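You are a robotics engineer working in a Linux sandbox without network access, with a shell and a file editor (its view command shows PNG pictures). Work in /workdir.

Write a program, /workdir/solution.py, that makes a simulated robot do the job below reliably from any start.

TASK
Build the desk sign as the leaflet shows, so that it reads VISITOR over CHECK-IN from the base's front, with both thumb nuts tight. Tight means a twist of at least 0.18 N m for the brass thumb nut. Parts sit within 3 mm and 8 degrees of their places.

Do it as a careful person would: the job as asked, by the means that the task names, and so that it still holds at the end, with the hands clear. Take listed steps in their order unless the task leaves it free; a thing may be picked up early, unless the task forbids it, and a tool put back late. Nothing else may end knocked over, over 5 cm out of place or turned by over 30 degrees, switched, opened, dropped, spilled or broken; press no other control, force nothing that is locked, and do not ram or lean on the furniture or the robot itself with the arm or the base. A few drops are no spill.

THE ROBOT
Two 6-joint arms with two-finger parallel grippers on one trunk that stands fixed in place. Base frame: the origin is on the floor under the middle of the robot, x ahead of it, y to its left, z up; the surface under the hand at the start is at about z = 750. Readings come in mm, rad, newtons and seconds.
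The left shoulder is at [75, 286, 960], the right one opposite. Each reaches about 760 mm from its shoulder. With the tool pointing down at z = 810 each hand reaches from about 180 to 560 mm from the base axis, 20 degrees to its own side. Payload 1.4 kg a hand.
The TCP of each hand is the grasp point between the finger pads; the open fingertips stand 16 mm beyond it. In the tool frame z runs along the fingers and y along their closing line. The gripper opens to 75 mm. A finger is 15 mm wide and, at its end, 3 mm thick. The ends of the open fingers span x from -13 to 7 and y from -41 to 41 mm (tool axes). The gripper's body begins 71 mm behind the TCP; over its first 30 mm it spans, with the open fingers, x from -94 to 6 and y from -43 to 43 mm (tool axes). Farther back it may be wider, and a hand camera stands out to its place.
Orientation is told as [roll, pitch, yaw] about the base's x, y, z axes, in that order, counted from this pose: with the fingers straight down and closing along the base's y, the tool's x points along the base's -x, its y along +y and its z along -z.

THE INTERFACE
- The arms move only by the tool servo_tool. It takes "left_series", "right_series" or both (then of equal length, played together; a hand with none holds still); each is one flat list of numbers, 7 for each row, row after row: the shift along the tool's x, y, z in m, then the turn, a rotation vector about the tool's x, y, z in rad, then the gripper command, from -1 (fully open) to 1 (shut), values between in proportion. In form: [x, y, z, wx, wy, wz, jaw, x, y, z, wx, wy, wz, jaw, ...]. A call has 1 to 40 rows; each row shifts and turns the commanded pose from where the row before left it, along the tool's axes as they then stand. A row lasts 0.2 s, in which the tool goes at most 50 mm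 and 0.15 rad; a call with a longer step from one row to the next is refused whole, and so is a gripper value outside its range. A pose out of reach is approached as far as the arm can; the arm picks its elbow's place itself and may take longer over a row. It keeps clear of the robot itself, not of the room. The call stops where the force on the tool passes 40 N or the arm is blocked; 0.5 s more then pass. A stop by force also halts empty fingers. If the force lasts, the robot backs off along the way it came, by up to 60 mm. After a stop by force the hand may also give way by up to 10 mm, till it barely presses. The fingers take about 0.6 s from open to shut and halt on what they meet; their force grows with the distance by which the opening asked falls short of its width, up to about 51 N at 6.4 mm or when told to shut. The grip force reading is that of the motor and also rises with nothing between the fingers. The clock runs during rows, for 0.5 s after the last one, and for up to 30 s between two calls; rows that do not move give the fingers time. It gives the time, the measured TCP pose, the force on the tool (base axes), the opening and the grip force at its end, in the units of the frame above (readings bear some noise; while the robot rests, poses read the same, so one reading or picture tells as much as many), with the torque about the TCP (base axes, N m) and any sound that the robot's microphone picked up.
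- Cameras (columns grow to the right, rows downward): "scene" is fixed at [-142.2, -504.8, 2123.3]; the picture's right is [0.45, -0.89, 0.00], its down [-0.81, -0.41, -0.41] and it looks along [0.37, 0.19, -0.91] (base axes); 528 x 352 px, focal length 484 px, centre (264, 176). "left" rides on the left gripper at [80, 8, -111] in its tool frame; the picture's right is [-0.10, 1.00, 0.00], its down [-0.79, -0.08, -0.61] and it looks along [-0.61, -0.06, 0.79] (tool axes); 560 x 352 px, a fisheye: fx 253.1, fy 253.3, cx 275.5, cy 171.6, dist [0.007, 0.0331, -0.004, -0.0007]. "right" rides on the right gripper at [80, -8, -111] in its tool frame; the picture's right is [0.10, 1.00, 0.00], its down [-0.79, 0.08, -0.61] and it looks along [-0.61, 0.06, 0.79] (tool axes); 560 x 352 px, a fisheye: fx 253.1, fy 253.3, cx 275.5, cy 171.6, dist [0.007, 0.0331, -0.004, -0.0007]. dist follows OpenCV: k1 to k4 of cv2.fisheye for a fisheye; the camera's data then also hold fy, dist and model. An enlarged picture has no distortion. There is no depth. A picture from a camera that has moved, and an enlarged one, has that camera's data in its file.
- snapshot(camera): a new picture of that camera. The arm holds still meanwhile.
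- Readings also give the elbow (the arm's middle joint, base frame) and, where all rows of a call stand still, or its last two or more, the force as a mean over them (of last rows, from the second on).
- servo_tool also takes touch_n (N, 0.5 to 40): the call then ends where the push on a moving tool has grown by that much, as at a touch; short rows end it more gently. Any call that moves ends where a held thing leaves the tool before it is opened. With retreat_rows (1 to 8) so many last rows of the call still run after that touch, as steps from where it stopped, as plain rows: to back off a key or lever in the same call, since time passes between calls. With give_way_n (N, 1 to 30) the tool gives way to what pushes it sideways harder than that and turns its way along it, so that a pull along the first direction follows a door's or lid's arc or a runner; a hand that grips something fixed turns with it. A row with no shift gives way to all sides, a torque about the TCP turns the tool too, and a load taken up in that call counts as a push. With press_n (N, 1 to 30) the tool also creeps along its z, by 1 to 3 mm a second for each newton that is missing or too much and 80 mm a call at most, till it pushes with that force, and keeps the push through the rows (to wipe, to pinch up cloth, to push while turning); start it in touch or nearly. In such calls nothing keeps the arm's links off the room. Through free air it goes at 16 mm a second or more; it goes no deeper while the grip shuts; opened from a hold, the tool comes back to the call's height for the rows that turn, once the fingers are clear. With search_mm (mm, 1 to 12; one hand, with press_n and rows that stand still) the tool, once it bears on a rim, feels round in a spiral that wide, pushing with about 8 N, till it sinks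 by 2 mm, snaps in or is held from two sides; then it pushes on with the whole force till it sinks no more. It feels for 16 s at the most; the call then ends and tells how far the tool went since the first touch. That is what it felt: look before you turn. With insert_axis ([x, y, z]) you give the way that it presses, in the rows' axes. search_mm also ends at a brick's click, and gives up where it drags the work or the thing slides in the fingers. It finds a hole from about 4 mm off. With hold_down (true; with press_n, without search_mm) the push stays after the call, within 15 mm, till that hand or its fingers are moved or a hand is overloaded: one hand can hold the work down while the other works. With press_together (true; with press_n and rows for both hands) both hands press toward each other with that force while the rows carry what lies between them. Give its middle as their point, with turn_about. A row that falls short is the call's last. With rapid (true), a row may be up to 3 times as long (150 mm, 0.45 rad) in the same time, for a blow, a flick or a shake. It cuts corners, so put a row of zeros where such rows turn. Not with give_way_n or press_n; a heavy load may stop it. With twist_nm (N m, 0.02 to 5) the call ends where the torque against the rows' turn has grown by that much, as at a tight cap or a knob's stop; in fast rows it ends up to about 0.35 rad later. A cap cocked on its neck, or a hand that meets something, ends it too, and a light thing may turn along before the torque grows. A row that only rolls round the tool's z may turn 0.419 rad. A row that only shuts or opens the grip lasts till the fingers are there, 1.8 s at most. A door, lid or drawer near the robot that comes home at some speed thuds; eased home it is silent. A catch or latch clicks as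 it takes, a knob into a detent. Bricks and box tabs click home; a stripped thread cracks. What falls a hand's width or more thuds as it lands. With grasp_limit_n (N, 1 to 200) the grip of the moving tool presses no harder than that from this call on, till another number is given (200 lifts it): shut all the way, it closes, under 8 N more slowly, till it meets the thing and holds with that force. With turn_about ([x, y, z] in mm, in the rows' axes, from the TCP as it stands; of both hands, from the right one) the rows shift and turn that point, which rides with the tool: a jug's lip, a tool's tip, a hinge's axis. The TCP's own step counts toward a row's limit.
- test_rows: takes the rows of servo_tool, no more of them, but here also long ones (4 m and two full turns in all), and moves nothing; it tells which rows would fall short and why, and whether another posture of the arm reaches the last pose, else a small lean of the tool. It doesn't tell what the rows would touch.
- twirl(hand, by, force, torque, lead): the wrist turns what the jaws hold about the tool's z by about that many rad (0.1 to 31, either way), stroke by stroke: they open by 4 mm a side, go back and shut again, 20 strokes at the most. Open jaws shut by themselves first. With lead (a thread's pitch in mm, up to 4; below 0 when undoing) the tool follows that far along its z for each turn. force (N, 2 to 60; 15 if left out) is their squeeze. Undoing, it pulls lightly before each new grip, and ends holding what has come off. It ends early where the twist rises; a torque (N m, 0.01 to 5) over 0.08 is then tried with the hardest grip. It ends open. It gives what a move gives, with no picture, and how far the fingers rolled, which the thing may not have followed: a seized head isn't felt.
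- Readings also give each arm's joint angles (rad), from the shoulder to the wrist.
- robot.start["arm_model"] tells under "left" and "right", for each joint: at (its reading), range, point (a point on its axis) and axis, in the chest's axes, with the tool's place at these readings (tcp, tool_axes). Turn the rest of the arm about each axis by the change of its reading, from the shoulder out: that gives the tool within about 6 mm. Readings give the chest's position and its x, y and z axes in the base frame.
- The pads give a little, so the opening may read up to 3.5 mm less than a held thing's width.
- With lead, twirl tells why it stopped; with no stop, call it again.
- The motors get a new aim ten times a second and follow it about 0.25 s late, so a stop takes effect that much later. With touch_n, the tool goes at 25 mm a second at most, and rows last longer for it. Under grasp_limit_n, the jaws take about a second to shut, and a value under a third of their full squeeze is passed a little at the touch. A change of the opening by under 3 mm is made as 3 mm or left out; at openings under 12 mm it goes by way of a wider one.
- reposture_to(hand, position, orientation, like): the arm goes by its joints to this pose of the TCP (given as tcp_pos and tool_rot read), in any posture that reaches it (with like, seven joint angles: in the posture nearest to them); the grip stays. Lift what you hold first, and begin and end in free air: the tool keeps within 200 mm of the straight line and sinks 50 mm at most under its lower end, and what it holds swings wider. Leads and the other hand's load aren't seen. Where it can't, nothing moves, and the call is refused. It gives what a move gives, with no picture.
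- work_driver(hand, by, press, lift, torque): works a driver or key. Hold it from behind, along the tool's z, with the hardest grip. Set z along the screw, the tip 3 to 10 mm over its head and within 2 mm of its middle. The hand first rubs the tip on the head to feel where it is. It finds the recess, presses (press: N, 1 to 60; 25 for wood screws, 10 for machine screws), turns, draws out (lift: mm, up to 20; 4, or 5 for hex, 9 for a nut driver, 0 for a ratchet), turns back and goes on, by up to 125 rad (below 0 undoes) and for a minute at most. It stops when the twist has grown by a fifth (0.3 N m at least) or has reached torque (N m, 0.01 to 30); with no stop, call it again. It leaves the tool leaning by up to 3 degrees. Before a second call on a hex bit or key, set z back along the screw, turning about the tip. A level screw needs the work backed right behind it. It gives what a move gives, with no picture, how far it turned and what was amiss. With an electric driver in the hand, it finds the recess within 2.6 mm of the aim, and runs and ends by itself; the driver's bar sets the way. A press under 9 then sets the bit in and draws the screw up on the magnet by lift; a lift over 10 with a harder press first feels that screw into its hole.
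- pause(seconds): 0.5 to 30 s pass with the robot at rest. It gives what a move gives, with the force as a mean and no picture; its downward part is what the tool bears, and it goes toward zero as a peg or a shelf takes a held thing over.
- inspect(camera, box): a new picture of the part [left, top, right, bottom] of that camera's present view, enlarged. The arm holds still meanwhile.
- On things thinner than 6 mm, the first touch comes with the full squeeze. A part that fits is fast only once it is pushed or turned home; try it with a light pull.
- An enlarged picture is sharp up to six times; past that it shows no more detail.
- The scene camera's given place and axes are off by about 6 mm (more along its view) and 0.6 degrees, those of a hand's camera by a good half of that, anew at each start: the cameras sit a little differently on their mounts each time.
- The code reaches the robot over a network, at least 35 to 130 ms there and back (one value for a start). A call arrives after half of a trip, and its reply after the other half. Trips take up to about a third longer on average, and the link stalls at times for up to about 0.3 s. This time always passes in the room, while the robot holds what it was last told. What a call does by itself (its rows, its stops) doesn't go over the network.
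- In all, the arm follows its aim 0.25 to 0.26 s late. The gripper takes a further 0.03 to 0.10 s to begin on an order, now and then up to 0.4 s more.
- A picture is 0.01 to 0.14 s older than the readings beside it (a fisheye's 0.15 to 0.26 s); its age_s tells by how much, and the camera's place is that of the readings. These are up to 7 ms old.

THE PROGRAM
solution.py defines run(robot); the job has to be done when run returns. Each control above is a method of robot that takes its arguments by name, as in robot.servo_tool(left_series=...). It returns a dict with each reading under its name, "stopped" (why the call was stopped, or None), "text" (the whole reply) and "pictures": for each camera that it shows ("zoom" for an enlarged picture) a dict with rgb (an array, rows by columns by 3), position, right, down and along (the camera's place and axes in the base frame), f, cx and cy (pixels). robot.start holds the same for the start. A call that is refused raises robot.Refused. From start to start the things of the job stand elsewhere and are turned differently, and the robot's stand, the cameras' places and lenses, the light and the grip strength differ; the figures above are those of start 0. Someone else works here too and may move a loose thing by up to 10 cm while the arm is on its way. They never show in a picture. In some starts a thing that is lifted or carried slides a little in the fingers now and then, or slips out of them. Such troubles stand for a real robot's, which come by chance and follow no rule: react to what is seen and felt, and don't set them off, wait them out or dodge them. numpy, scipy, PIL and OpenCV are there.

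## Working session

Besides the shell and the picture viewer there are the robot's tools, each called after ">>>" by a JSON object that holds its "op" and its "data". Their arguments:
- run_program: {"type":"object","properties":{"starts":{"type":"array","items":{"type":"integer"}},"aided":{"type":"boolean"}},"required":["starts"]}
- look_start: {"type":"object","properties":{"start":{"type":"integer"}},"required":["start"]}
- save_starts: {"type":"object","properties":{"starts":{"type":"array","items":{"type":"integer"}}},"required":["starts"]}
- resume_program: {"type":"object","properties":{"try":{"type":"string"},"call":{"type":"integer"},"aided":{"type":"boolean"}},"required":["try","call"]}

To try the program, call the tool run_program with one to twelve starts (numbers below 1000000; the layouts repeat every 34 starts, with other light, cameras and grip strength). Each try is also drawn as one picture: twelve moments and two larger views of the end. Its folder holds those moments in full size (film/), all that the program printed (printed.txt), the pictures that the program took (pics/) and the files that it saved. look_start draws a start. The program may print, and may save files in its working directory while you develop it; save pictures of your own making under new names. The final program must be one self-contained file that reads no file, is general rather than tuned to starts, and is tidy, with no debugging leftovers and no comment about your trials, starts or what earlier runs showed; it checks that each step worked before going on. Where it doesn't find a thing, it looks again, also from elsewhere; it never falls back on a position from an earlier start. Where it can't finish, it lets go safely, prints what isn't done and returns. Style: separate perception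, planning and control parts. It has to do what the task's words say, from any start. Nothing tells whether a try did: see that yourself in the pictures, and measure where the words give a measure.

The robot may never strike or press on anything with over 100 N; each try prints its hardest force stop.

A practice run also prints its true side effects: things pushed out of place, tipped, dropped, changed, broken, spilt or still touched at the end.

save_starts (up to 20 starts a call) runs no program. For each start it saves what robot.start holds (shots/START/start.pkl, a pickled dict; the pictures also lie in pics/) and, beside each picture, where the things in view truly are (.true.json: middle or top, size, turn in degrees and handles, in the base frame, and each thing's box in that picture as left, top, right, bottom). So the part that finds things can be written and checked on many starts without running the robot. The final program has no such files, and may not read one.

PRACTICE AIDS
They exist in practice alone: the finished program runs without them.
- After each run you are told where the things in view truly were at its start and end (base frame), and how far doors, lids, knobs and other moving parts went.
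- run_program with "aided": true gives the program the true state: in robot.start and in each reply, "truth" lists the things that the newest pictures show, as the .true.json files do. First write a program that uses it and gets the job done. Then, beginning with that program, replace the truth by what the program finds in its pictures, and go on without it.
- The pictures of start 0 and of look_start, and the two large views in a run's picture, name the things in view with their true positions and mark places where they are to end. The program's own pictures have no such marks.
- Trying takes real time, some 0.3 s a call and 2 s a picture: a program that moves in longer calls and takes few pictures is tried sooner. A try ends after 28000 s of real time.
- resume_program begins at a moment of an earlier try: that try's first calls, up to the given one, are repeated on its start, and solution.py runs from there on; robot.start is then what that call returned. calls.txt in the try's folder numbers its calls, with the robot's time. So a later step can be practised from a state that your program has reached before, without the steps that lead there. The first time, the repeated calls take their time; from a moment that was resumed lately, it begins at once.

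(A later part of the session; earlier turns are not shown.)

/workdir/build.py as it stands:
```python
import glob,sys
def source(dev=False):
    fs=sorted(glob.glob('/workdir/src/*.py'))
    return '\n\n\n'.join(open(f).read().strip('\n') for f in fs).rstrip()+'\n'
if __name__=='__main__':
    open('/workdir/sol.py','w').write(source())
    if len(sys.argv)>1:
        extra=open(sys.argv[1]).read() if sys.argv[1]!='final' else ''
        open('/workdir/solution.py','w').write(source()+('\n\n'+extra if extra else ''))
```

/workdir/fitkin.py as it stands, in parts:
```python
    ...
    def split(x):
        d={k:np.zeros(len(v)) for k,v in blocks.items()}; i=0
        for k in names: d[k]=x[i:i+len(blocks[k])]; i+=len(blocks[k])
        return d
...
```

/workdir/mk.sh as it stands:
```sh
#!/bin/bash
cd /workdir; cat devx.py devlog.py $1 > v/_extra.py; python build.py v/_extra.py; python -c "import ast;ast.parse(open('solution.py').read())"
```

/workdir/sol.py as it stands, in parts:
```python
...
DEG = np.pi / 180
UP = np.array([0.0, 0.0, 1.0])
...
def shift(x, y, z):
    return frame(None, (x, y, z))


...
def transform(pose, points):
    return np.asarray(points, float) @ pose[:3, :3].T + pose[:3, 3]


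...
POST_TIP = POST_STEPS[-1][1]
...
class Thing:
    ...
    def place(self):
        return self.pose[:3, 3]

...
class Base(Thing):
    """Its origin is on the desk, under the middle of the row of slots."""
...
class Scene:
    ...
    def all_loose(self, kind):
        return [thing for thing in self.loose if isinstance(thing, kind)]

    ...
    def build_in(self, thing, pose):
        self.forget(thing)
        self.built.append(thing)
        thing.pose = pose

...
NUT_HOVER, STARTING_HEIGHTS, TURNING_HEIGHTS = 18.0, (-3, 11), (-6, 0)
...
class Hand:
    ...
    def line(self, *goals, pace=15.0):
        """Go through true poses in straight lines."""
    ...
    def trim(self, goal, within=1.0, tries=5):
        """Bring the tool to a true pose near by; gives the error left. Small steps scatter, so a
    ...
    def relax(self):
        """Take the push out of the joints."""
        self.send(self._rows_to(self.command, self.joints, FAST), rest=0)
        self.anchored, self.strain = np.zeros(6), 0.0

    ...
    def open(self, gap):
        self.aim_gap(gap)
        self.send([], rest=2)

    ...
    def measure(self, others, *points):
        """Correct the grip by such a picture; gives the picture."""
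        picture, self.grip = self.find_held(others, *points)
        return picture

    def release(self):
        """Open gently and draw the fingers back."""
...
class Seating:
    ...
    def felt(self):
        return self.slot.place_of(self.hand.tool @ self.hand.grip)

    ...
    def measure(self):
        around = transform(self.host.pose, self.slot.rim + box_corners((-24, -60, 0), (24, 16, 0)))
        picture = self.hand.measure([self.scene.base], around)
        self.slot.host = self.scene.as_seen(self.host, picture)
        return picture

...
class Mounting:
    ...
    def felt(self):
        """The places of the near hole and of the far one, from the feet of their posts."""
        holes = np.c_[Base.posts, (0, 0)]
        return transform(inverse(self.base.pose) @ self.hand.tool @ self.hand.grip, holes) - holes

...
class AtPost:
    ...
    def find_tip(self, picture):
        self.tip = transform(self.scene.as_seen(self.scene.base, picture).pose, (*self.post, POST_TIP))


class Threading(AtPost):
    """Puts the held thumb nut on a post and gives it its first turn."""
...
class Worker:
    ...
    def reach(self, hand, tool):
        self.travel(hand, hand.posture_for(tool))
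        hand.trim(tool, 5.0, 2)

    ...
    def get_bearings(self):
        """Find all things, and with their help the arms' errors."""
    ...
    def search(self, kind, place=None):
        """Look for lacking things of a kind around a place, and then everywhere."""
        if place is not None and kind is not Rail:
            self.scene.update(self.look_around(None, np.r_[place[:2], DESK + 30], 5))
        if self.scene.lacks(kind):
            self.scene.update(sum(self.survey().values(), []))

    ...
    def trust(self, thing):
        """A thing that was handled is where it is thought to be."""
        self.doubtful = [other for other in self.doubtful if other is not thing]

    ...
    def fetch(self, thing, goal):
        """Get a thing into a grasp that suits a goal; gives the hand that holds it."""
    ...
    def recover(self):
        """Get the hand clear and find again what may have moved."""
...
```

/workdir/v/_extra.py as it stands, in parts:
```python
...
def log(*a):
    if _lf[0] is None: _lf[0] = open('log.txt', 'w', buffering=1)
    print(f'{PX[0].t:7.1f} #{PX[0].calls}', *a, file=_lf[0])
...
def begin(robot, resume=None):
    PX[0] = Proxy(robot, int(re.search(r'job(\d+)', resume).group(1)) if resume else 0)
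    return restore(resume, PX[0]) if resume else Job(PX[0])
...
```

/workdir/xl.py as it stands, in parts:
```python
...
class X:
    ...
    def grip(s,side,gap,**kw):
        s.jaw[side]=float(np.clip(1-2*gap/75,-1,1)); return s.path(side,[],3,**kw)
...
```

```bash
cd /workdir && python - <<'E'
import cv2,glob,numpy as np
fs=sorted(glob.glob('runs/047_start289/pics/*.png'),key=lambda f:int(f.split('/')[-1].split('_')[0]))
print([f.split('/')[-1] for f in fs if 960<int(f.split('/')[-1].split('_')[0])<1100])
a=cv2.imread('runs/047_start289/film/09_2946s.png');print(a.shape)
cv2.imwrite('v/a.png',cv2.resize(a,None,fx=2,fy=2,interpolation=cv2.INTER_CUBIC))
E
cat runs/047_start289/printed.txt | tail -20 | cut -c1-400; grep -n "thread\|TROUBLE\|REPLY\|STEP.*nut" runs/047_start253/log.txt | cut -c1-160 | tail -30
```

```text
['962_zoom.png', '975_zoom.png', '989_right.png', '1011_left.png', '1014_left.png', '1016_left.png', '1018_left.png', '1020_left.png', '1022_left.png', '1024_left.png', '1026_left.png', '1028_left.png', '1031_right.png', '1033_right.png', '1035_right.png', '1037_right.png', '1039_right.png', '1041_right.png', '1043_right.png', '1045_right.png', '1047_right.png', '1049_right.png', '1051_right.png', '1053_right.png', '1055_right.png', '1058_left.png', '1060_left.png', '1062_left.png', '1064_left.png', '1066_left.png', '1068_left.png', '1070_left.png', '1072_left.png', '1074_left.png', '1078_right.png', '1080_right.png', '1082_right.png', '1084_right.png', '1086_right.png', '1088_right.png', '1090_right.png', '1092_right.png', '1094_right.png', '1096_right.png', '1098_right.png']
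(400, 640, 3)
t 3715 recoveries 17 due 2 starting the left nut
524: 1634.3 #845 TROUBLE the rail doesn't go over the posts None < run put_rail work run <module> _run_code
526: 1638.6 #848 TROUBLE there is no place for the top rail None < stage_for set_down free_hand recover
529: 1654.4 #854   REPLY t: 1654.4 | left_tcp_pos: [199.2, 515.2, 982.2] | left_tool_rot: [-0.01, 0.009, 0.966] | left_wrist_force: [0.0, 0.2, -0.1] | left_mean
530: 1654.4 #854 TROUBLE the right arm stopped: it fell short None < send open release lay_down free_hand recover
570: 1833.3 #951 STEP start_nut (0.0, -152.0)
578: 1873.1 #971   thread [ 0.3 -0.8  2.9] gap 24.4 M -0.05 1
579: 1875.2 #972   thread [ 0.3 -0.9  2.4] gap 24.4 M -0.11 1
580: 1885.0 #974   thread [-0.7  3.8  3.4] gap 24.4 M 0.08 29
583: 1910.8 #986   thread [ 0.5 -0.6  3.5] gap 24.4 M -0.07 1
584: 1913.0 #987   thread [ 0.5 -0.7  2.9] gap 24.4 M -0.04 1
585: 1922.7 #989   thread [1.5 6.3 4.1] gap 24.4 M 0.1 29
586: 1930.4 #992   REPLY t: 1930.4 | left_tcp_pos: [201.5, 523.9, 985.4] | left_tool_rot: [-0.019, -0.012, 0.976] | left_wrist_force: [-0.1, -0.1, -0.7] | left_
587: 1930.4 #992 TROUBLE the right arm stopped: stopped in row 23 (right hand): the held thing left the tool; the commanded pose is now the measured one None < 
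591: 1953.3 #1004 STEP start_nut (0.0, -152.0)
592: 1953.3 #1004 STEP tighten_nut (0.0, -152.0)
669: 2319.6 #1141 STEP start_nut (0.0, 152.0)
677: 2370.9 #1164   thread [ 0.8 -0.3 -5.3] gap 24.4 M -0.04 1
678: 2372.6 #1165   thread [ 1.6  0.2 -6.9] gap 24.4 M -0.01 1
679: 2382.5 #1167   thread [ 4.   2.6 -7.5] gap 24.4 M 0.09 29
680: 2387.1 #1170 STEP tighten_nut (0.0, 152.0)
```

View /workdir/v/a.png

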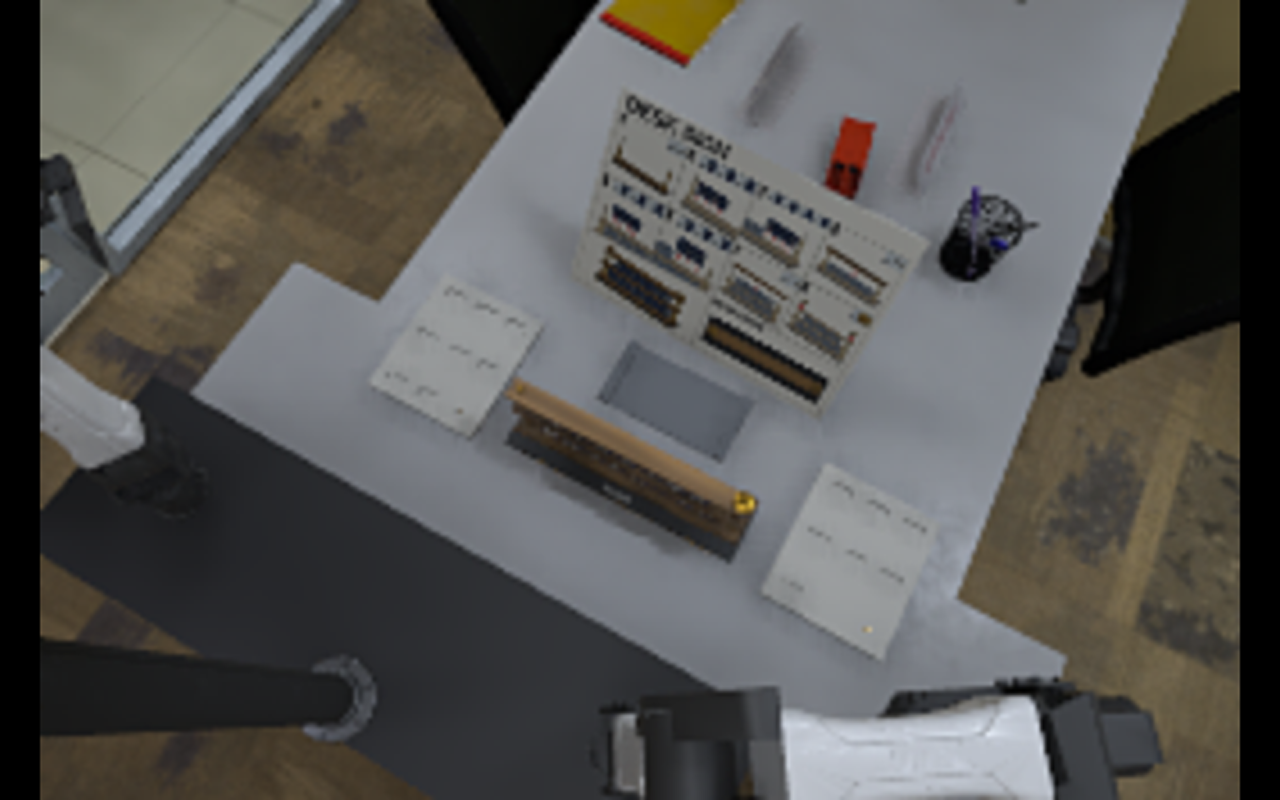

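```bash
cd /workdir && sed -n 570,612p runs/047_start253/log.txt | cut -c1-170; python - <<'E'
import glob,re
import numpy as np
A=[]
for f in sorted(glob.glob('runs/04[0-7]_start*/log.txt')):
    cur=[]
    for l in open(f):
        if 'STEP' in l: cur=[]
        m=re.search(r'thread \[(.*)\] gap (\S+) M (\S+) (\d+)',l)
        if m:
            cur.append([float(x) for x in m.group(1).split()])
            if int(m.group(4))>1:
                if len(cur)==3: A.append((f.split('/')[1],np.array(cur),int(m.group(4))))
                cur=[]
z=np.array([a[1][:,2] for a in A]); n=np.array([a[2] for a in A])
print(len(A),'blocked',(z[:,1]>-2).sum())
b=z[:,1]>-2
o=np.argsort(z[b,0])
print(np.c_[z[b][o],n[b][o]].tolist())
print('free', np.percentile(z[~b],[5,25,50,75,95],axis=0).round(1).tolist())
E
sed -n 410,497p src/75_grasps.py
```

```text
 1833.3 #951 STEP start_nut (0.0, -152.0)
 1846.5 #957   study Nut@[ 309 -447  770] [ 307.6 -447.4  770.7] z[-0. -0.  1.] yaw-9 -> [ 308.9 -447.1  769.6] z[-0. -0.  1.] yaw-9 fit 0.79
 1846.5 #957  pick right Nut@[ 309 -447  770] [ 308.9 -447.1  769.6] z[-0. -0.  1.] yaw-39 w25 z[ 0.  0. -1.] tip[ 0.  0. -4.] c0.0
 1851.1 #959   confirm Nut@[ 309 -447  770] fit 0.74 [-0.  -0.   0.  -0.3  0.3 -0. ] OK 1
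 1857.7 #964   in hand fit 0.82 (tool axes) [-0.  -0.7  0.  -1.3  0.3 -0.7]
 1857.7 #964   held gap 24.4
 1865.4 #967   in hand fit 0.72 (tool axes) [ 0.  -0.4 -0.   0.8 -0.1 -0.3]
 1865.4 #967   as_seen fit 0.76 guide 1 [-0.3  1.3  0.7 -0.7]
 1873.1 #971   thread [ 0.3 -0.8  2.9] gap 24.4 M -0.05 1
 1875.2 #972   thread [ 0.3 -0.9  2.4] gap 24.4 M -0.11 1
 1885.0 #974   thread [-0.7  3.8  3.4] gap 24.4 M 0.08 29
 1898.5 #980   in hand fit 0.66 (tool axes) [ 0.  -0.2 -0.   0.5 -0.  -1. ]
 1898.5 #980   as_seen fit 0.53 guide 1 [-0.2  0.8  0.9 -0.6]
 1910.8 #986   thread [ 0.5 -0.6  3.5] gap 24.4 M -0.07 1
 1913.0 #987   thread [ 0.5 -0.7  2.9] gap 24.4 M -0.04 1
 1922.7 #989   thread [1.5 6.3 4.1] gap 24.4 M 0.1 29
 1930.4 #992   REPLY t: 1930.4 | left_tcp_pos: [201.5, 523.9, 985.4] | left_tool_rot: [-0.019, -0.012, 0.976] | left_wrist_force: [-0.1, -0.1, -0.7] | left_moment: [-0.02
 1930.4 #992 TROUBLE the right arm stopped: stopped in row 23 (right hand): the held thing left the tool; the commanded pose is now the measured one None < send follow ru
 1930.4 #992 STEP recover
 1936.8 #996  search Nut [ 327.28 -304.04  899.59]
 1953.3 #1004  now ['Nut@[278  70 771]', 'Nut@[ 311 -302  893]']
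 1953.3 #1004 STEP start_nut (0.0, -152.0)
 1953.3 #1004 STEP tighten_nut (0.0, -152.0)
 1960.7 #1006   as_seen fit 0.67 guide 1 [-0.2  0.7  0.1 -0.3]
 1970.2 #1011   turn 79.6 (aim 79.4) M 0.05 gap 50.0 at [-1.3  1.4  7.1]
 1972.8 #1012   turn 47.6 (aim 47.4) M 0.07 gap 50.0 at [-0.5  1.   7.7]
 1975.4 #1013   turn 15.5 (aim 15.4) M 0.03 gap 50.0 at [-0.8  0.9  7.5]
 1978.2 #1014   turn -16.5 (aim -16.6) M 0.08 gap 50.0 at [-0.4  0.5  7.9]
 1980.8 #1015   turn -48.4 (aim -48.6) M 0.07 gap 50.0 at [0.3 0.3 8.6]
 1983.3 #1016   turn -80.6 (aim -80.6) M 0.05 gap 50.0 at [1.  0.2 8.7]
 1985.9 #1017   turn -112.4 (aim -112.6) M 0.06 gap 50.0 at [-2.   1.2  8. ]
 2002.8 #1023   turn 56.0 (aim 55.4) M 0.05 gap 25.1 at [2.  1.4 9.6]
 2006.0 #1024   turn -0.1 (aim -0.6) M 0.09 gap 25.1 at [2.3 0.4 9.6]
 2009.6 #1025   turn -55.9 (aim -56.6) M 0.08 gap 25.1 at [ 2.5 -0.7  9.2]
 2013.0 #1026   turn -112.3 (aim -112.6) M 0.08 gap 25.1 at [ 0.7 -0.7  9.2]
 2030.7 #1032   turn 55.8 (aim 55.4) M 0.07 gap 25.1 at [1.9 1.2 7.4]
 2033.9 #1033   turn -0.1 (aim -0.6) M 0.06 gap 25.1 at [1.9 0.2 7.4]
 2037.2 #1034   turn -56.3 (aim -56.6) M 0.06 gap 25.1 at [ 2.5 -0.7  7.6]
 2040.6 #1035   turn -112.4 (aim -112.6) M 0.07 gap 24.9 at [ 0.5 -0.5  7.3]
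 2059.3 #1041   turn 56.0 (aim 55.4) M 0.12 gap 24.9 at [1.1 0.4 9.5]
 2062.5 #1042   turn -0.5 (aim -0.6) M 0.08 gap 24.9 at [1.2 0.6 9.6]
 2065.7 #1043   turn -56.2 (aim -56.6) M 0.07 gap 24.9 at [1.6 0.3 9.6]
 2069.3 #1044   turn -111.9 (aim -112.6) M 0.12 gap 24.8 at [1.6 1.4 9.2]
181 blocked 81
[[-0.4, -0.6, -9.3, 29.0], [-0.3, -1.3, -8.2, 29.0], [-0.0, -0.4, -8.6, 29.0], [0.1, -0.3, -4.3, 29.0], [0.2, -0.3, -8.3, 29.0], [0.2, -0.2, -8.1, 28.0], [0.3, -0.7, -6.8, 29.0], [0.3, 0.0, -7.6, 29.0], [0.4, -0.0, -7.9, 29.0], [0.5, -0.3, -6.7, 29.0], [0.5, 0.0, -4.4, 29.0], [0.5, 0.1, -7.7, 29.0], [0.5, 0.0, 0.2, 28.0], [0.6, 0.3, -4.3, 29.0], [0.6, -0.2, -7.3, 29.0], [0.6, 0.3, -7.5, 29.0], [0.7, 0.3, -4.6, 29.0], [0.8, 0.5, 2.1, 28.0], [0.8, 0.4, -7.4, 29.0], [0.9, 0.4, -7.4, 29.0], [0.9, 0.4, 0.4, 28.0], [0.9, 0.5, 0.4, 27.0], [1.0, 0.2, -5.7, 29.0], [1.0, 0.5, -7.4, 11.0], [1.0, 0.4, -3.3, 29.0], [1.1, 0.6, -6.6, 29.0], [1.1, 1.0, -6.9, 28.0], [1.1, 0.7, -2.9, 29.0], [1.2, 0.9, -7.3, 29.0], [1.2, 0.8, 0.5, 13.0], [1.2, 0.9, -7.0, 28.0], [1.2, 0.8, 2.7, 28.0], [1.3, 1.0, -6.9, 13.0], [1.3, 0.7, -6.6, 29.0], [1.4, 1.0, -4.1, 29.0], [1.4, 0.7, -6.8, 17.0], [1.4, 1.1, -6.9, 29.0], [1.4, 1.1, -6.8, 29.0], [1.4, 1.1, -6.7, 27.0], [1.5, 1.0, -4.2, 29.0], [1.5, 1.2, -6.4, 29.0], [1.6, 1.1, -6.3, 29.0], [1.6, 1.0, -6.5, 29.0], [1.6, 1.2, -6.6, 29.0], [1.7, 1.3, -2.8, 29.0], [1.7, 1.3, -2.6, 29.0], [1.7, 1.4, -6.7, 28.0], [1.7, 1.4, -6.7, 29.0], [1.8, 1.5, -6.6, 29.0], [1.8, 1.5, -3.8, 29.0], [1.9, 1.6, -7.2, 29.0], [1.9, 1.5, -3.0, 29.0], [1.9, 1.7, -6.4, 29.0], [1.9, 1.4, -5.8, 29.0], [1.9, 1.4, -5.4, 29.0], [2.0, 1.6, -0.2, 29.0], [2.0, 1.9, -4.0, 29.0], [2.0, 1.7, -5.9, 28.0], [2.0, 1.4, -6.1, 28.0], [2.1, 1.5, -5.6, 29.0], [2.1, 2.0, -1.5, 29.0], [2.1, 1.6, -2.3, 29.0], [2.1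, 1.6, -6.0, 29.0], [2.2, 1.5, -1.9, 29.0], [2.3, 1.8, -1.8, 29.0], [2.4, 1.8, -6.3, 29.0], [2.4, 2.1, -5.5, 29.0], [2.5, 2.0, -2.4, 29.0], [2.6, 2.2, 3.0, 29.0], [2.6, 2.3, -5.3, 29.0], [2.6, 2.2, -2.9, 29.0], [2.7, 2.4, -4.3, 29.0], [2.8, 2.7, -6.2, 29.0], [2.8, 2.5, -2.7, 29.0], [2.9, 2.3, -4.6, 29.0], [2.9, 2.6, -5.9, 29.0], [2.9, 2.4, 3.4, 29.0], [3.1, 2.6, 2.2, 10.0], [3.4, 2.8, 3.2, 9.0], [3.5, 2.9, 4.1, 29.0], [3.5, 3.0, 2.8, 9.0]]
free [[-6.3, -7.8, -8.4], [-5.7, -7.0, -7.6], [-5.1, -6.5, -7.1], [-4.4, -6.0, -6.7], [1.0, -5.1, -5.6]]

# ======================================================================================
# Planning: the parts' places
# ======================================================================================

TILT_ACROSS, TILT_ALONG = 11 * DEG, 4.5 * DEG
NUT_HOVER, STARTING_HEIGHTS, TURNING_HEIGHTS = 18.0, (-3, 11), (-6, 0)


class Slot:
    """A tile's place. The tile goes in leaning to the left and to one side (`side` is 1 away
    from the reader, -1 toward), so that one corner leads. That corner's place is told from
    the slot's own corner: inward across the slot, inward along it, and up from the rim."""

    def __init__(self, host, index, side=1):
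        self.host, self.index, self.side = host, index, side
        self.ways = np.array([-side, -1, 1])
        self.lead = np.array([side, 1, -1]) * TILE / 2
        self.rim = np.array([0, slot_y(index, len(host.row)), host.height])
        self.corner = self.rim - self.ways * (*SLOT_SIZE, 0) / 2

    @property
    def seat(self):
        return self.host.pose @ shift(*self.rim + (TILE[2] / 2 - SLOT_DEPTH) * UP)

    def leaning(self, place, lean=1.0, swing=0.0):
        """The tile's pose with its leading corner at a place, and that share of the full lean."""
        axes = rot_z(swing) @ rot_y(lean * self.side * TILT_ACROSS) @ rot_x(-lean * TILT_ALONG)
        return self.host.pose @ frame(axes, self.corner + self.ways * place) @ shift(*-self.lead)

    def place_of(self, pose):
        """The place of the leading corner of a tile with this pose."""
        return (transform(inverse(self.host.pose) @ pose, self.lead) - self.corner) * self.ways

    def direction(self, vector):
        return self.host.pose[:3, :3] @ (self.ways * vector)

    def cost(self, arm, grasp, obstacles, needed=TIGHT):
        """How awkward a grasp is for putting a tile in; the camera has to be on the right."""
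        x, y, z = grasp.tool[:3, :3].T
        tip = transform(grasp.tool, (0, 0, 16))
        if abs(y[0]) < 0.95 or x[1] > -0.6 or z[1] < -0.2 or not -6 < tip[2] < 19:
            return np.inf
        poses = [self.leaning((3, 3, -3)), self.leaning((0.6, 0.6, -SLOT_DEPTH), 0.0)]
        return sum(grasp_cost(arm, pose @ grasp.tool, grasp, obstacles, needed) for pose in poses)


def rail_cost(arm, grasp, rail, base, obstacles):
    """How awkward a grasp is for putting a rail over the posts."""
    tools = [base.pose @ shift(0, 0, height) @ grasp.tool for height in (rail.seat, POST_TIP + 15)]
    tip = transform(grasp.tool, (0, 0, 16))
    if not (-125 < tip[1] < -65 and tip[2] < 3) or arm.joints_for(tools[1], margin=0.08) is None:
        return np.inf
    return grasp_cost(arm, tools[0], grasp, obstacles)


def can_hold(arm, tip, tool, heights, yaw):
    """Whether an arm can hold a nut with this yaw at these heights over a post's tip; `tool` is
    the tool's pose in the nut's frame."""
    return all(arm.joints_for(frame(rot_z(yaw), tip + height * UP) @ tool, margin=0.08) is not None
               for height in heights)


def stroke_yaws(arm, tip, tool, heights):
    """The yaws, clockwise, through which an arm can turn a nut at these heights."""
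    yaws = heading(tip - arm.foot) + np.arange(112, -113, -8) * DEG
    runs, count = ndimage.label([can_hold(arm, tip, tool, heights, yaw) for yaw in yaws])
    return max((yaws[runs == k + 1] for k in range(count)), key=len, default=yaws[:0])


def starting_yaws(arm, tip, tool):
    """The yaws of a nut's first turn; at the first of them it can also be held over the tip."""
    yaws = stroke_yaws(arm, tip, tool, STARTING_HEIGHTS)
    return next((yaws[k:] for k, yaw in enumerate(yaws) if can_hold(arm, tip, tool, [NUT_HOVER + 8], yaw)), yaws[:0])


def turning_tool(arm, tip):
    """The tool's pose, in a seated nut's frame, with which an arm has the longest stroke."""
    tools = [frame(rot_y(-tilt * DEG) @ FINGERS_DOWN, 3.5 * UP) @ shift(0, 0, -12) for tilt in (0, 10, 20, 30)]
    return max(tools, key=lambda tool: len(stroke_yaws(arm, tip, tool, TURNING_HEIGHTS)) - 12 * abs(tool[2, 0]))


def nut_cost(arm, grasp, tip, least=11):
    """How awkward a grasp is for starting a nut on a post with a turn through so many yaws at least."""
    if grasp.tool[2, 2] > -np.cos(35 * DEG) or abs(grasp.tool[2, 1]) > 0.1:
        return np.inf
    count = len(starting_yaws(arm, tip, grasp.tool))
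    return 100 / count + 4 * abs(grasp.tool[2, 0]) if count >= least else np.inf
```

```bash
cd /workdir && python - <<'E'
import cv2,glob,numpy as np
fs=sorted(glob.glob('runs/047_start289/pics/*.png'),key=lambda f:int(f.split('/')[-1].split('_')[0]))
fs=[f for f in fs if 1025<int(f.split('/')[-1].split('_')[0])<1130 and 'zoom' not in f]
ims=[cv2.resize((255*(cv2.imread(f)/255.)**.6).astype('u1'),(400,252),interpolation=cv2.INTER_AREA) for f in fs][:24]
cv2.imwrite('v/a.png',np.vstack([np.hstack(ims[i:i+4]) for i in range(0,24,4)]))
E
grep -n "def find_on_posts" -A22 src/50_find.py; sed -n 48,68p src/75_grasps.py
```

```text
129:def find_on_posts(thing, pictures, base, others):
130-    """A list that holds the rail or the nut if it hangs on the posts, and else nothing."""
131-    def agreement_at(pose):
132-        thing.pose = base.pose @ pose
133-        return agreement(sight_all(pictures, [thing], 4, others))
134-
135-    def spanning(heights):
136-        return [frame(rot_x((far - near) / (2 * POST_Y)), (near + far) / 2 * UP)
137-                for near in heights for far in heights if abs(far - near) < 60]
138-
139-    if isinstance(thing, Nut):
140-        poses = [shift(*post, height) for post in Base.posts for height in NUT_SEAT + np.arange(0, 15, 3.5)]
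141-        poses = [pose for pose in poses if all(other.distance(transform(base.pose @ pose, (8, 0, 0))) > 0
142-                                               for other in others if isinstance(other, Nut))]
143-        steps = []
144-    else:
145-        poses = spanning(np.arange(thing.seat, POST_TIP, 7.0))
146-        steps = spanning([top for _, top in POST_STEPS if top >= thing.seat])
147-    spread = np.r_[2 * DEG, 2 * DEG, 0.5 * DEG, 1.5, 1.0, 4.0]
148-    starts = [(base.pose @ pose, spread, 0.0) for pose in sorted(poses, key=agreement_at)[-1:] + steps]
149-    return best_fit(thing, starts, pictures, others, 0.55)
150-
151-
                    tool = grasp_frame(closing, approach, aim + (bite - before) * approach)
                    grasps.append(Grasp(tool, TILE[axis], cost + 0.5 * axis + aim @ aim / 18**2))
    return grasps


def nut_grasps():
    """Grasps across the head, from above, from below and from the side; and across the faces."""
    def across(angle, beyond, cost):
        approach = np.array([np.sin(angle * DEG), 0, np.cos(angle * DEG)])
        return Grasp(grasp_frame(np.array([0, 1, 0]), approach, 2.5 * UP + beyond * approach), 2 * NUT_HEAD[0], cost)

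    grasps = [across(angle, -1.0, 6.0) for angle in (-30, 30)]
    for beyond, cost in ((6.5, 0.0), (3.5, 1.0), (1.0, 2.5)):
        grasps += [across(angle, beyond, cost) for angle in range(0, 360, 10)]
        for flip in (1, -1):
            tool = grasp_frame(flip * UP, np.array([1, 0, 0]), np.array([beyond - 3, 0, 0]))
            grasps.append(Grasp(tool, NUT_HEAD[2] - NUT_COLLAR[1], cost + 3))
    return grasps


def rail_grasps():
```

View /workdir/v/a.png

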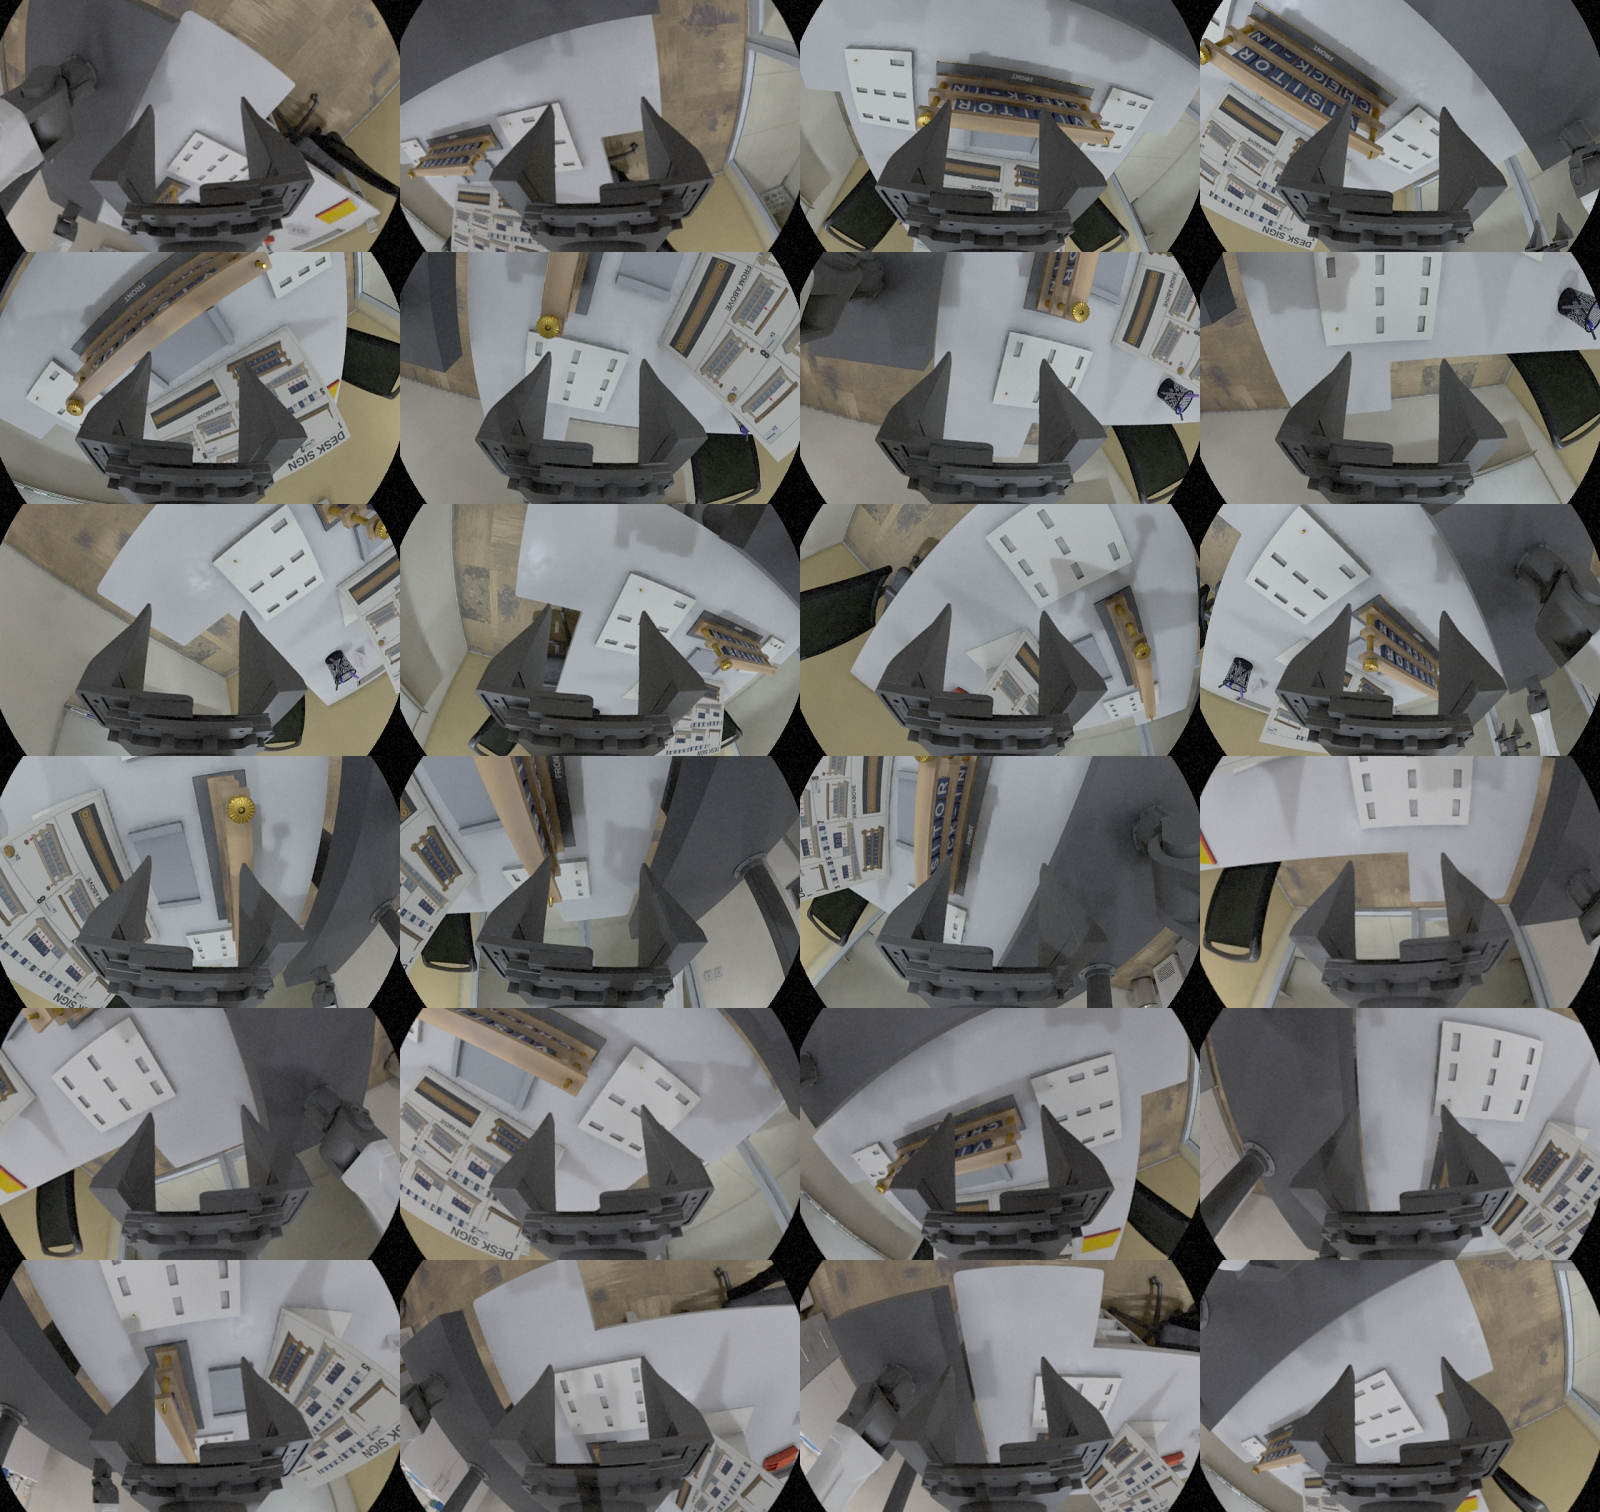

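```bash
cd /workdir && cp -r src src_old13 && cat e8.py && cat > e9.py <<'E'
def run(robot):
    job = begin(robot)
    job.get_bearings()
    rng = np.random.default_rng(int(abs(job.scene.base.place[1]) * 1000))
    for post in Base.posts[::-1]:
        try:
            tip = transform(job.scene.base.pose, (*post, POST_TIP))
            nut = min(job.scene.all_loose(Nut), key=lambda nut: np.linalg.norm(nut.place - tip))
            hand = job.fetch(nut, functools.lru_cache(maxsize=None)(functools.partial(nut_cost, tip=tip)))
            s = Threading(hand, post, job.scene)
            job.reach(hand, s.tool(NUT_HOVER, s.yaws[0]))
            def tool(h, yaw, aside=(0, 0)): return shift(*aside, 0) @ s.tool(h, yaw)
            def push(tools, force, pace): hand.push([(t, -force * UP) for t in tools], hand.grip[:3, 3], pace)
            for trial in range(7):
                hand.line(s.tool(NUT_HOVER, s.yaws[0]))
                s.find_tip(hand.measure([], s.shank))
                size, angle = (0, 1.5, 2.5, 3.5, 1.5, 2.5, 3.5)[trial], rng.uniform(0, 6.28)
                e = size * np.array([np.cos(angle), np.sin(angle), 0]); s.tip = s.tip + e
                yaws = s.yaws; mode = trial > 3
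                hand.line(s.tool(5, yaws[0]), pace=4)
                hand.trim(s.tool(5, yaws[0]), 0.7, 4)
                push([tool(-6, yaws[0])], 0, 3)
                out = [s.felt().round(1).tolist()]
                for radius in (2, 3.5, 5):
                    if s.felt()[2] < -2.5: break
                    push([tool(-6, yaws[0], radius * np.array([np.cos(a), np.sin(a)])) for a in np.arange(9) * 45 * DEG], (0.0, 1.5)[mode], 4)
                    out.append(s.felt().round(1).tolist())
                push([tool(-9, yaws[0])], 2, 3)
                out.append(s.felt().round(1).tolist())
                log('TRIAL', hand.side, mode, size, (-e[:2]).round(1), len(out) - 2, out, hand.gap)
                hand.relax()
                hand.line(s.tool(6, yaws[0]), pace=4)
            hand.line(s.tool(NUT_HOVER, s.yaws[0]))
            s.run(); hand.release(); job.scene.build_in(nut, job.scene.base.pose @ shift(*post, POST_TIP)); job.trust(nut)
        except Trouble as t:
            log('FAILED', t); job.recover()
E
./mk.sh e9.py
```

```text
LIMIT, RESUME, MAXTR = 5500, None, 16
class Enough(BaseException): pass
def run(robot):
    res = RESUME.get(start_number()) if RESUME else None
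    job = begin(robot, res); t0 = PX[0].t; n = [0]
    if not res:
        shots = []; wrap(Hand, 'look', None, lambda r, c, h: shots.append(r) if job.scene is None else None)
        def keep0(r, c, s):
            for p in shots: p.masks = {}
            dump(dict(scene=job.scene, arms={k: h.arm for k, h in job.hands.items()}, survey=shots), 'survey0.pkl')
        wrap(Worker, 'read_letters', lambda s, t: (keep0(0, 0, s), shots.clear()) if shots else None)
    def check(s, *a):
        if PX[0].t - t0 > LIMIT: raise Enough()
    for name in ('put_tile', 'put_rail', 'start_nut', 'tighten_nut'): wrap(Job, name, check)
    def count(s):
        n[0] += 1
        if n[0] > MAXTR: raise Enough()
    wrap(Job, 'recover', count)
    try:
        trouble = job.work(); job.leave()
        print('trouble:', trouble)
    except Enough:
        pass
    except Exception:
        log(traceback.format_exc()); print(traceback.format_exc()[-500:])
    due = job.steps_due()
    print(f't {PX[0].t:.0f} recoveries {n[0]} due {len(due)}', due[0][0] if due else '')
```

>>> {"op": "run_program", "data": {"starts": [289,253,146,46]}}

```text
start 289: the program ran to its end; ended at 579 s after 262 calls; force stops 0; side effects: none; picture: runs/048_start289/film.png
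truly, at the start (base frame, mm): slotted rail middle [516.0, -155.0, 771.0], turned -90.0 degrees; top rail middle [454.0, -155.0, 769.0], turned -90.0 degrees; letter c tile middle [342.0, 279.0, 774.0], turned 128.0 degrees; letter h tile middle [396.0, -459.0, 779.0], turned -92.0 degrees; letter e tile middle [616.0, 206.0, 774.0], turned -140.0 degrees; letter c tile middle [358.0, -629.0, 774.0], turned 0.0 degrees; letter k tile middle [528.0, -366.0, 774.0], turned -92.0 degrees; dash tile middle [327.0, 327.0, 774.0], turned 125.0 degrees; letter i tile middle [400.0, 150.0, 779.0], turned -90.0 degrees; letter n tile middle [254.0, -611.0, 774.0], turned 69.0 degrees; letter v tile middle [210.0, -71.0, 774.0], turned 105.0 degrees; letter i tile middle [470.0, -513.0, 779.0], turned -92.0 degrees; letter s tile middle [475.0, 202.0, 779.0], turned -90.0 degrees; letter i tile middle [216.0, -548.0, 774.0], turned -149.0 degrees; letter t tile middle [400.0, 98.0, 779.0], turned -90.0 degrees; letter o tile middle [564.0, -498.0, 774.0], turned 7.0 degrees
truly, at the end (base frame, mm): slotted rail middle [516.0, -155.0, 771.0], turned -90.0 degrees; top rail middle [454.0, -155.0, 769.0], turned -90.0 degrees; letter c tile middle [342.0, 279.0, 774.0], turned 128.0 degrees; letter h tile middle [396.0, -459.0, 779.0], turned -92.0 degrees; letter e tile middle [616.0, 206.0, 774.0], turned -140.0 degrees; letter c tile middle [358.0, -629.0, 774.0], turned 0.0 degrees; letter k tile middle [528.0, -366.0, 774.0], turned -92.0 degrees; dash tile middle [327.0, 327.0, 774.0], turned 125.0 degrees; letter i tile middle [400.0, 150.0, 779.0], turned -90.0 degrees; letter n tile middle [254.0, -611.0, 774.0], turned 69.0 degrees; letter v tile middle [210.0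, -71.0, 774.0], turned 105.0 degrees; letter i tile middle [470.0, -513.0, 779.0], turned -92.0 degrees; letter s tile middle [475.0, 202.0, 779.0], turned -90.0 degrees; letter i tile middle [216.0, -548.0, 774.0], turned -149.0 degrees; letter t tile middle [400.0, 98.0, 779.0], turned -90.0 degrees; letter o tile middle [564.0, -498.0, 774.0], turned 7.0 degrees

start 253: the program ran to its end; ended at 604 s after 255 calls; force stops 0; side effects: none; picture: runs/048_start253/film.png
truly, at the start (base frame, mm): slotted rail middle [466.0, -150.0, 771.0], turned -90.0 degrees; top rail middle [404.0, -150.0, 769.0], turned -90.0 degrees; letter c tile middle [350.0, 202.0, 779.0], turned -90.0 degrees; letter h tile middle [349.0, -450.0, 779.0], turned -90.0 degrees; letter e tile middle [544.0, 281.0, 774.0], turned 146.0 degrees; letter c tile middle [196.0, -354.0, 756.0], turned -116.0 degrees; letter k tile middle [410.0, -348.0, 774.0], turned 29.0 degrees; dash tile middle [308.0, 303.0, 774.0], turned -4.0 degrees; letter i tile middle [350.0, 150.0, 779.0], turned -90.0 degrees; letter n tile middle [349.0, -398.0, 779.0], turned -90.0 degrees; letter v tile middle [199.0, 57.0, 774.0], turned -25.0 degrees; letter i tile middle [424.0, -502.0, 779.0], turned -90.0 degrees; letter s tile middle [425.0, 202.0, 779.0], turned -90.0 degrees; letter i tile middle [280.0, -600.0, 774.0], turned -98.0 degrees; letter t tile middle [350.0, 98.0, 779.0], turned -90.0 degrees; letter o tile middle [485.0, -367.0, 774.0], turned -167.0 degrees
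truly, at the end (base frame, mm): slotted rail middle [466.0, -150.0, 771.0], turned -90.0 degrees; top rail middle [404.0, -150.0, 769.0], turned -90.0 degrees; letter c tile middle [350.0, 202.0, 779.0], turned -90.0 degrees; letter h tile middle [349.0, -450.0, 779.0], turned -90.0 degrees; letter e tile middle [544.0, 281.0, 774.0], turned 146.0 degrees; letter c tile middle [196.0, -354.0, 756.0], turned -116.0 degrees; letter k tile middle [410.0, -348.0, 774.0], turned 29.0 degrees; dash tile middle [308.0, 303.0, 774.0], turned -4.0 degrees; letter i tile middle [350.0, 150.0, 779.0], turned -90.0 degrees; letter n tile middle [349.0, -398.0, 779.0], turned -90.0 degrees; letter v tile middle [199.0, 57.0, 774.0], turned -25.0 degrees; letter i tile middle [424.0, -502.0, 779.0], turned -90.0 degrees; letter s tile middle [425.0, 202.0, 779.0], turned -90.0 degrees; letter i tile middle [280.0, -600.0, 774.0], turned -98.0 degrees; letter t tile middle [350.0, 98.0, 779.0], turned -90.0 degrees; letter o tile middle [485.0, -367.0, 774.0], turned -167.0 degrees

start 146: the program ran to its end; ended at 640 s after 273 calls; force stops 0; side effects: none; picture: runs/048_start146/film.png
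truly, at the start (base frame, mm): slotted rail middle [567.0, -215.0, 771.0], turned -89.0 degrees; top rail middle [505.0, -216.0, 769.0], turned -89.0 degrees; letter c tile middle [274.0, 98.0, 774.0], turned -43.0 degrees; letter h tile middle [449.0, -500.0, 779.0], turned -90.0 degrees; letter e tile middle [521.0, -20.0, 756.0], turned -17.0 degrees; letter c tile middle [248.0, -481.0, 774.0], turned -151.0 degrees; letter k tile middle [660.0, -427.0, 774.0], turned 73.0 degrees; dash tile middle [432.0, 236.0, 774.0], turned 130.0 degrees; letter i tile middle [450.0, 100.0, 779.0], turned -90.0 degrees; letter n tile middle [466.0, -631.0, 774.0], turned -48.0 degrees; letter v tile middle [276.0, -15.0, 774.0], turned 123.0 degrees; letter i tile middle [524.0, -552.0, 779.0], turned -90.0 degrees; letter s tile middle [525.0, 152.0, 779.0], turned -90.0 degrees; letter i tile middle [257.0, -273.0, 774.0], turned -72.0 degrees; letter t tile middle [426.0, 195.0, 774.0], turned 175.0 degrees; letter o tile middle [667.0, -494.0, 774.0], turned -109.0 degrees
truly, at the end (base frame, mm): slotted rail middle [567.0, -215.0, 771.0], turned -89.0 degrees; top rail middle [505.0, -216.0, 769.0], turned -89.0 degrees; letter c tile middle [274.0, 98.0, 774.0], turned -43.0 degrees; letter h tile middle [449.0, -500.0, 779.0], turned -90.0 degrees; letter e tile middle [521.0, -20.0, 756.0], turned -17.0 degrees; letter c tile middle [248.0, -481.0, 774.0], turned -151.0 degrees; letter k tile middle [660.0, -427.0, 774.0], turned 73.0 degrees; dash tile middle [432.0, 236.0, 774.0], turned 130.0 degrees; letter n tile middle [466.0, -631.0, 774.0], turned -48.0 degrees; letter v tile middle [276.0, -15.0, 774.0], turned 123.0 degrees; letter i tile middle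 [524.0, -552.0, 779.0], turned -90.0 degrees; letter s tile middle [525.0, 152.0, 779.0], turned -90.0 degrees; letter i tile middle [257.0, -273.0, 774.0], turned -72.0 degrees; letter t tile middle [426.0, 195.0, 774.0], turned 175.0 degrees; letter o tile middle [667.0, -494.0, 774.0], turned -109.0 degrees; letter r tile middle [584.0, 167.0, 774.0], turned -104.0 degrees

start 46: the program ran to its end; ended at 572 s after 260 calls; force stops 0; side effects: none; picture: runs/048_start46/film.png
truly, at the start (base frame, mm): slotted rail middle [466.0, -185.0, 771.0], turned -89.0 degrees; top rail middle [404.0, -185.0, 769.0], turned -89.0 degrees; letter c tile middle [300.0, 1.0, 774.0], turned -154.0 degrees; letter h tile middle [349.0, -500.0, 779.0], turned -90.0 degrees; letter e tile middle [555.0, 165.0, 774.0], turned -61.0 degrees; letter c tile middle [304.0, -390.0, 765.0], turned 166.0 degrees; letter k tile middle [512.0, -452.0, 774.0], turned -115.0 degrees; dash tile middle [196.0, -182.0, 774.0], turned -77.0 degrees; letter i tile middle [331.0, 123.0, 779.0], turned -87.0 degrees; letter n tile middle [153.0, -471.0, 774.0], turned -104.0 degrees; letter v tile middle [198.0, -27.0, 774.0], turned -79.0 degrees; letter i tile middle [424.0, -552.0, 779.0], turned -90.0 degrees; letter s tile middle [403.0, 178.0, 779.0], turned -87.0 degrees; letter i tile middle [237.0, -668.0, 774.0], turned 89.0 degrees; letter t tile middle [245.0, -173.0, 774.0], turned -74.0 degrees; letter o tile middle [525.0, -556.0, 774.0], turned 87.0 degrees
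truly, at the end (base frame, mm): slotted rail middle [466.0, -185.0, 771.0], turned -89.0 degrees; top rail middle [404.0, -185.0, 769.0], turned -89.0 degrees; letter c tile middle [300.0, 1.0, 774.0], turned -154.0 degrees; letter h tile middle [349.0, -500.0, 779.0], turned -90.0 degrees; letter e tile middle [555.0, 165.0, 774.0], turned -61.0 degrees; letter c tile middle [304.0, -390.0, 765.0], turned 166.0 degrees; letter k tile middle [512.0, -452.0, 774.0], turned -115.0 degrees; dash tile middle [196.0, -182.0, 774.0], turned -77.0 degrees; letter i tile middle [331.0, 123.0, 779.0], turned -87.0 degrees; letter n tile middle [153.0, -471.0, 774.0], turned -104.0 degrees; letter v tile middle [198.0, -27.0, 774.0], turned -79.0 degrees; letter i tile middle [424.0, -552.0, 779.0], turned -90.0 degrees; letter s tile middle [403.0, 178.0, 779.0], turned -87.0 degrees; letter i tile middle [237.0, -668.0, 774.0], turned 89.0 degrees; letter t tile middle [245.0, -173.0, 774.0], turned -74.0 degrees; letter o tile middle [525.0, -556.0, 774.0], turned 87.0 degrees
```

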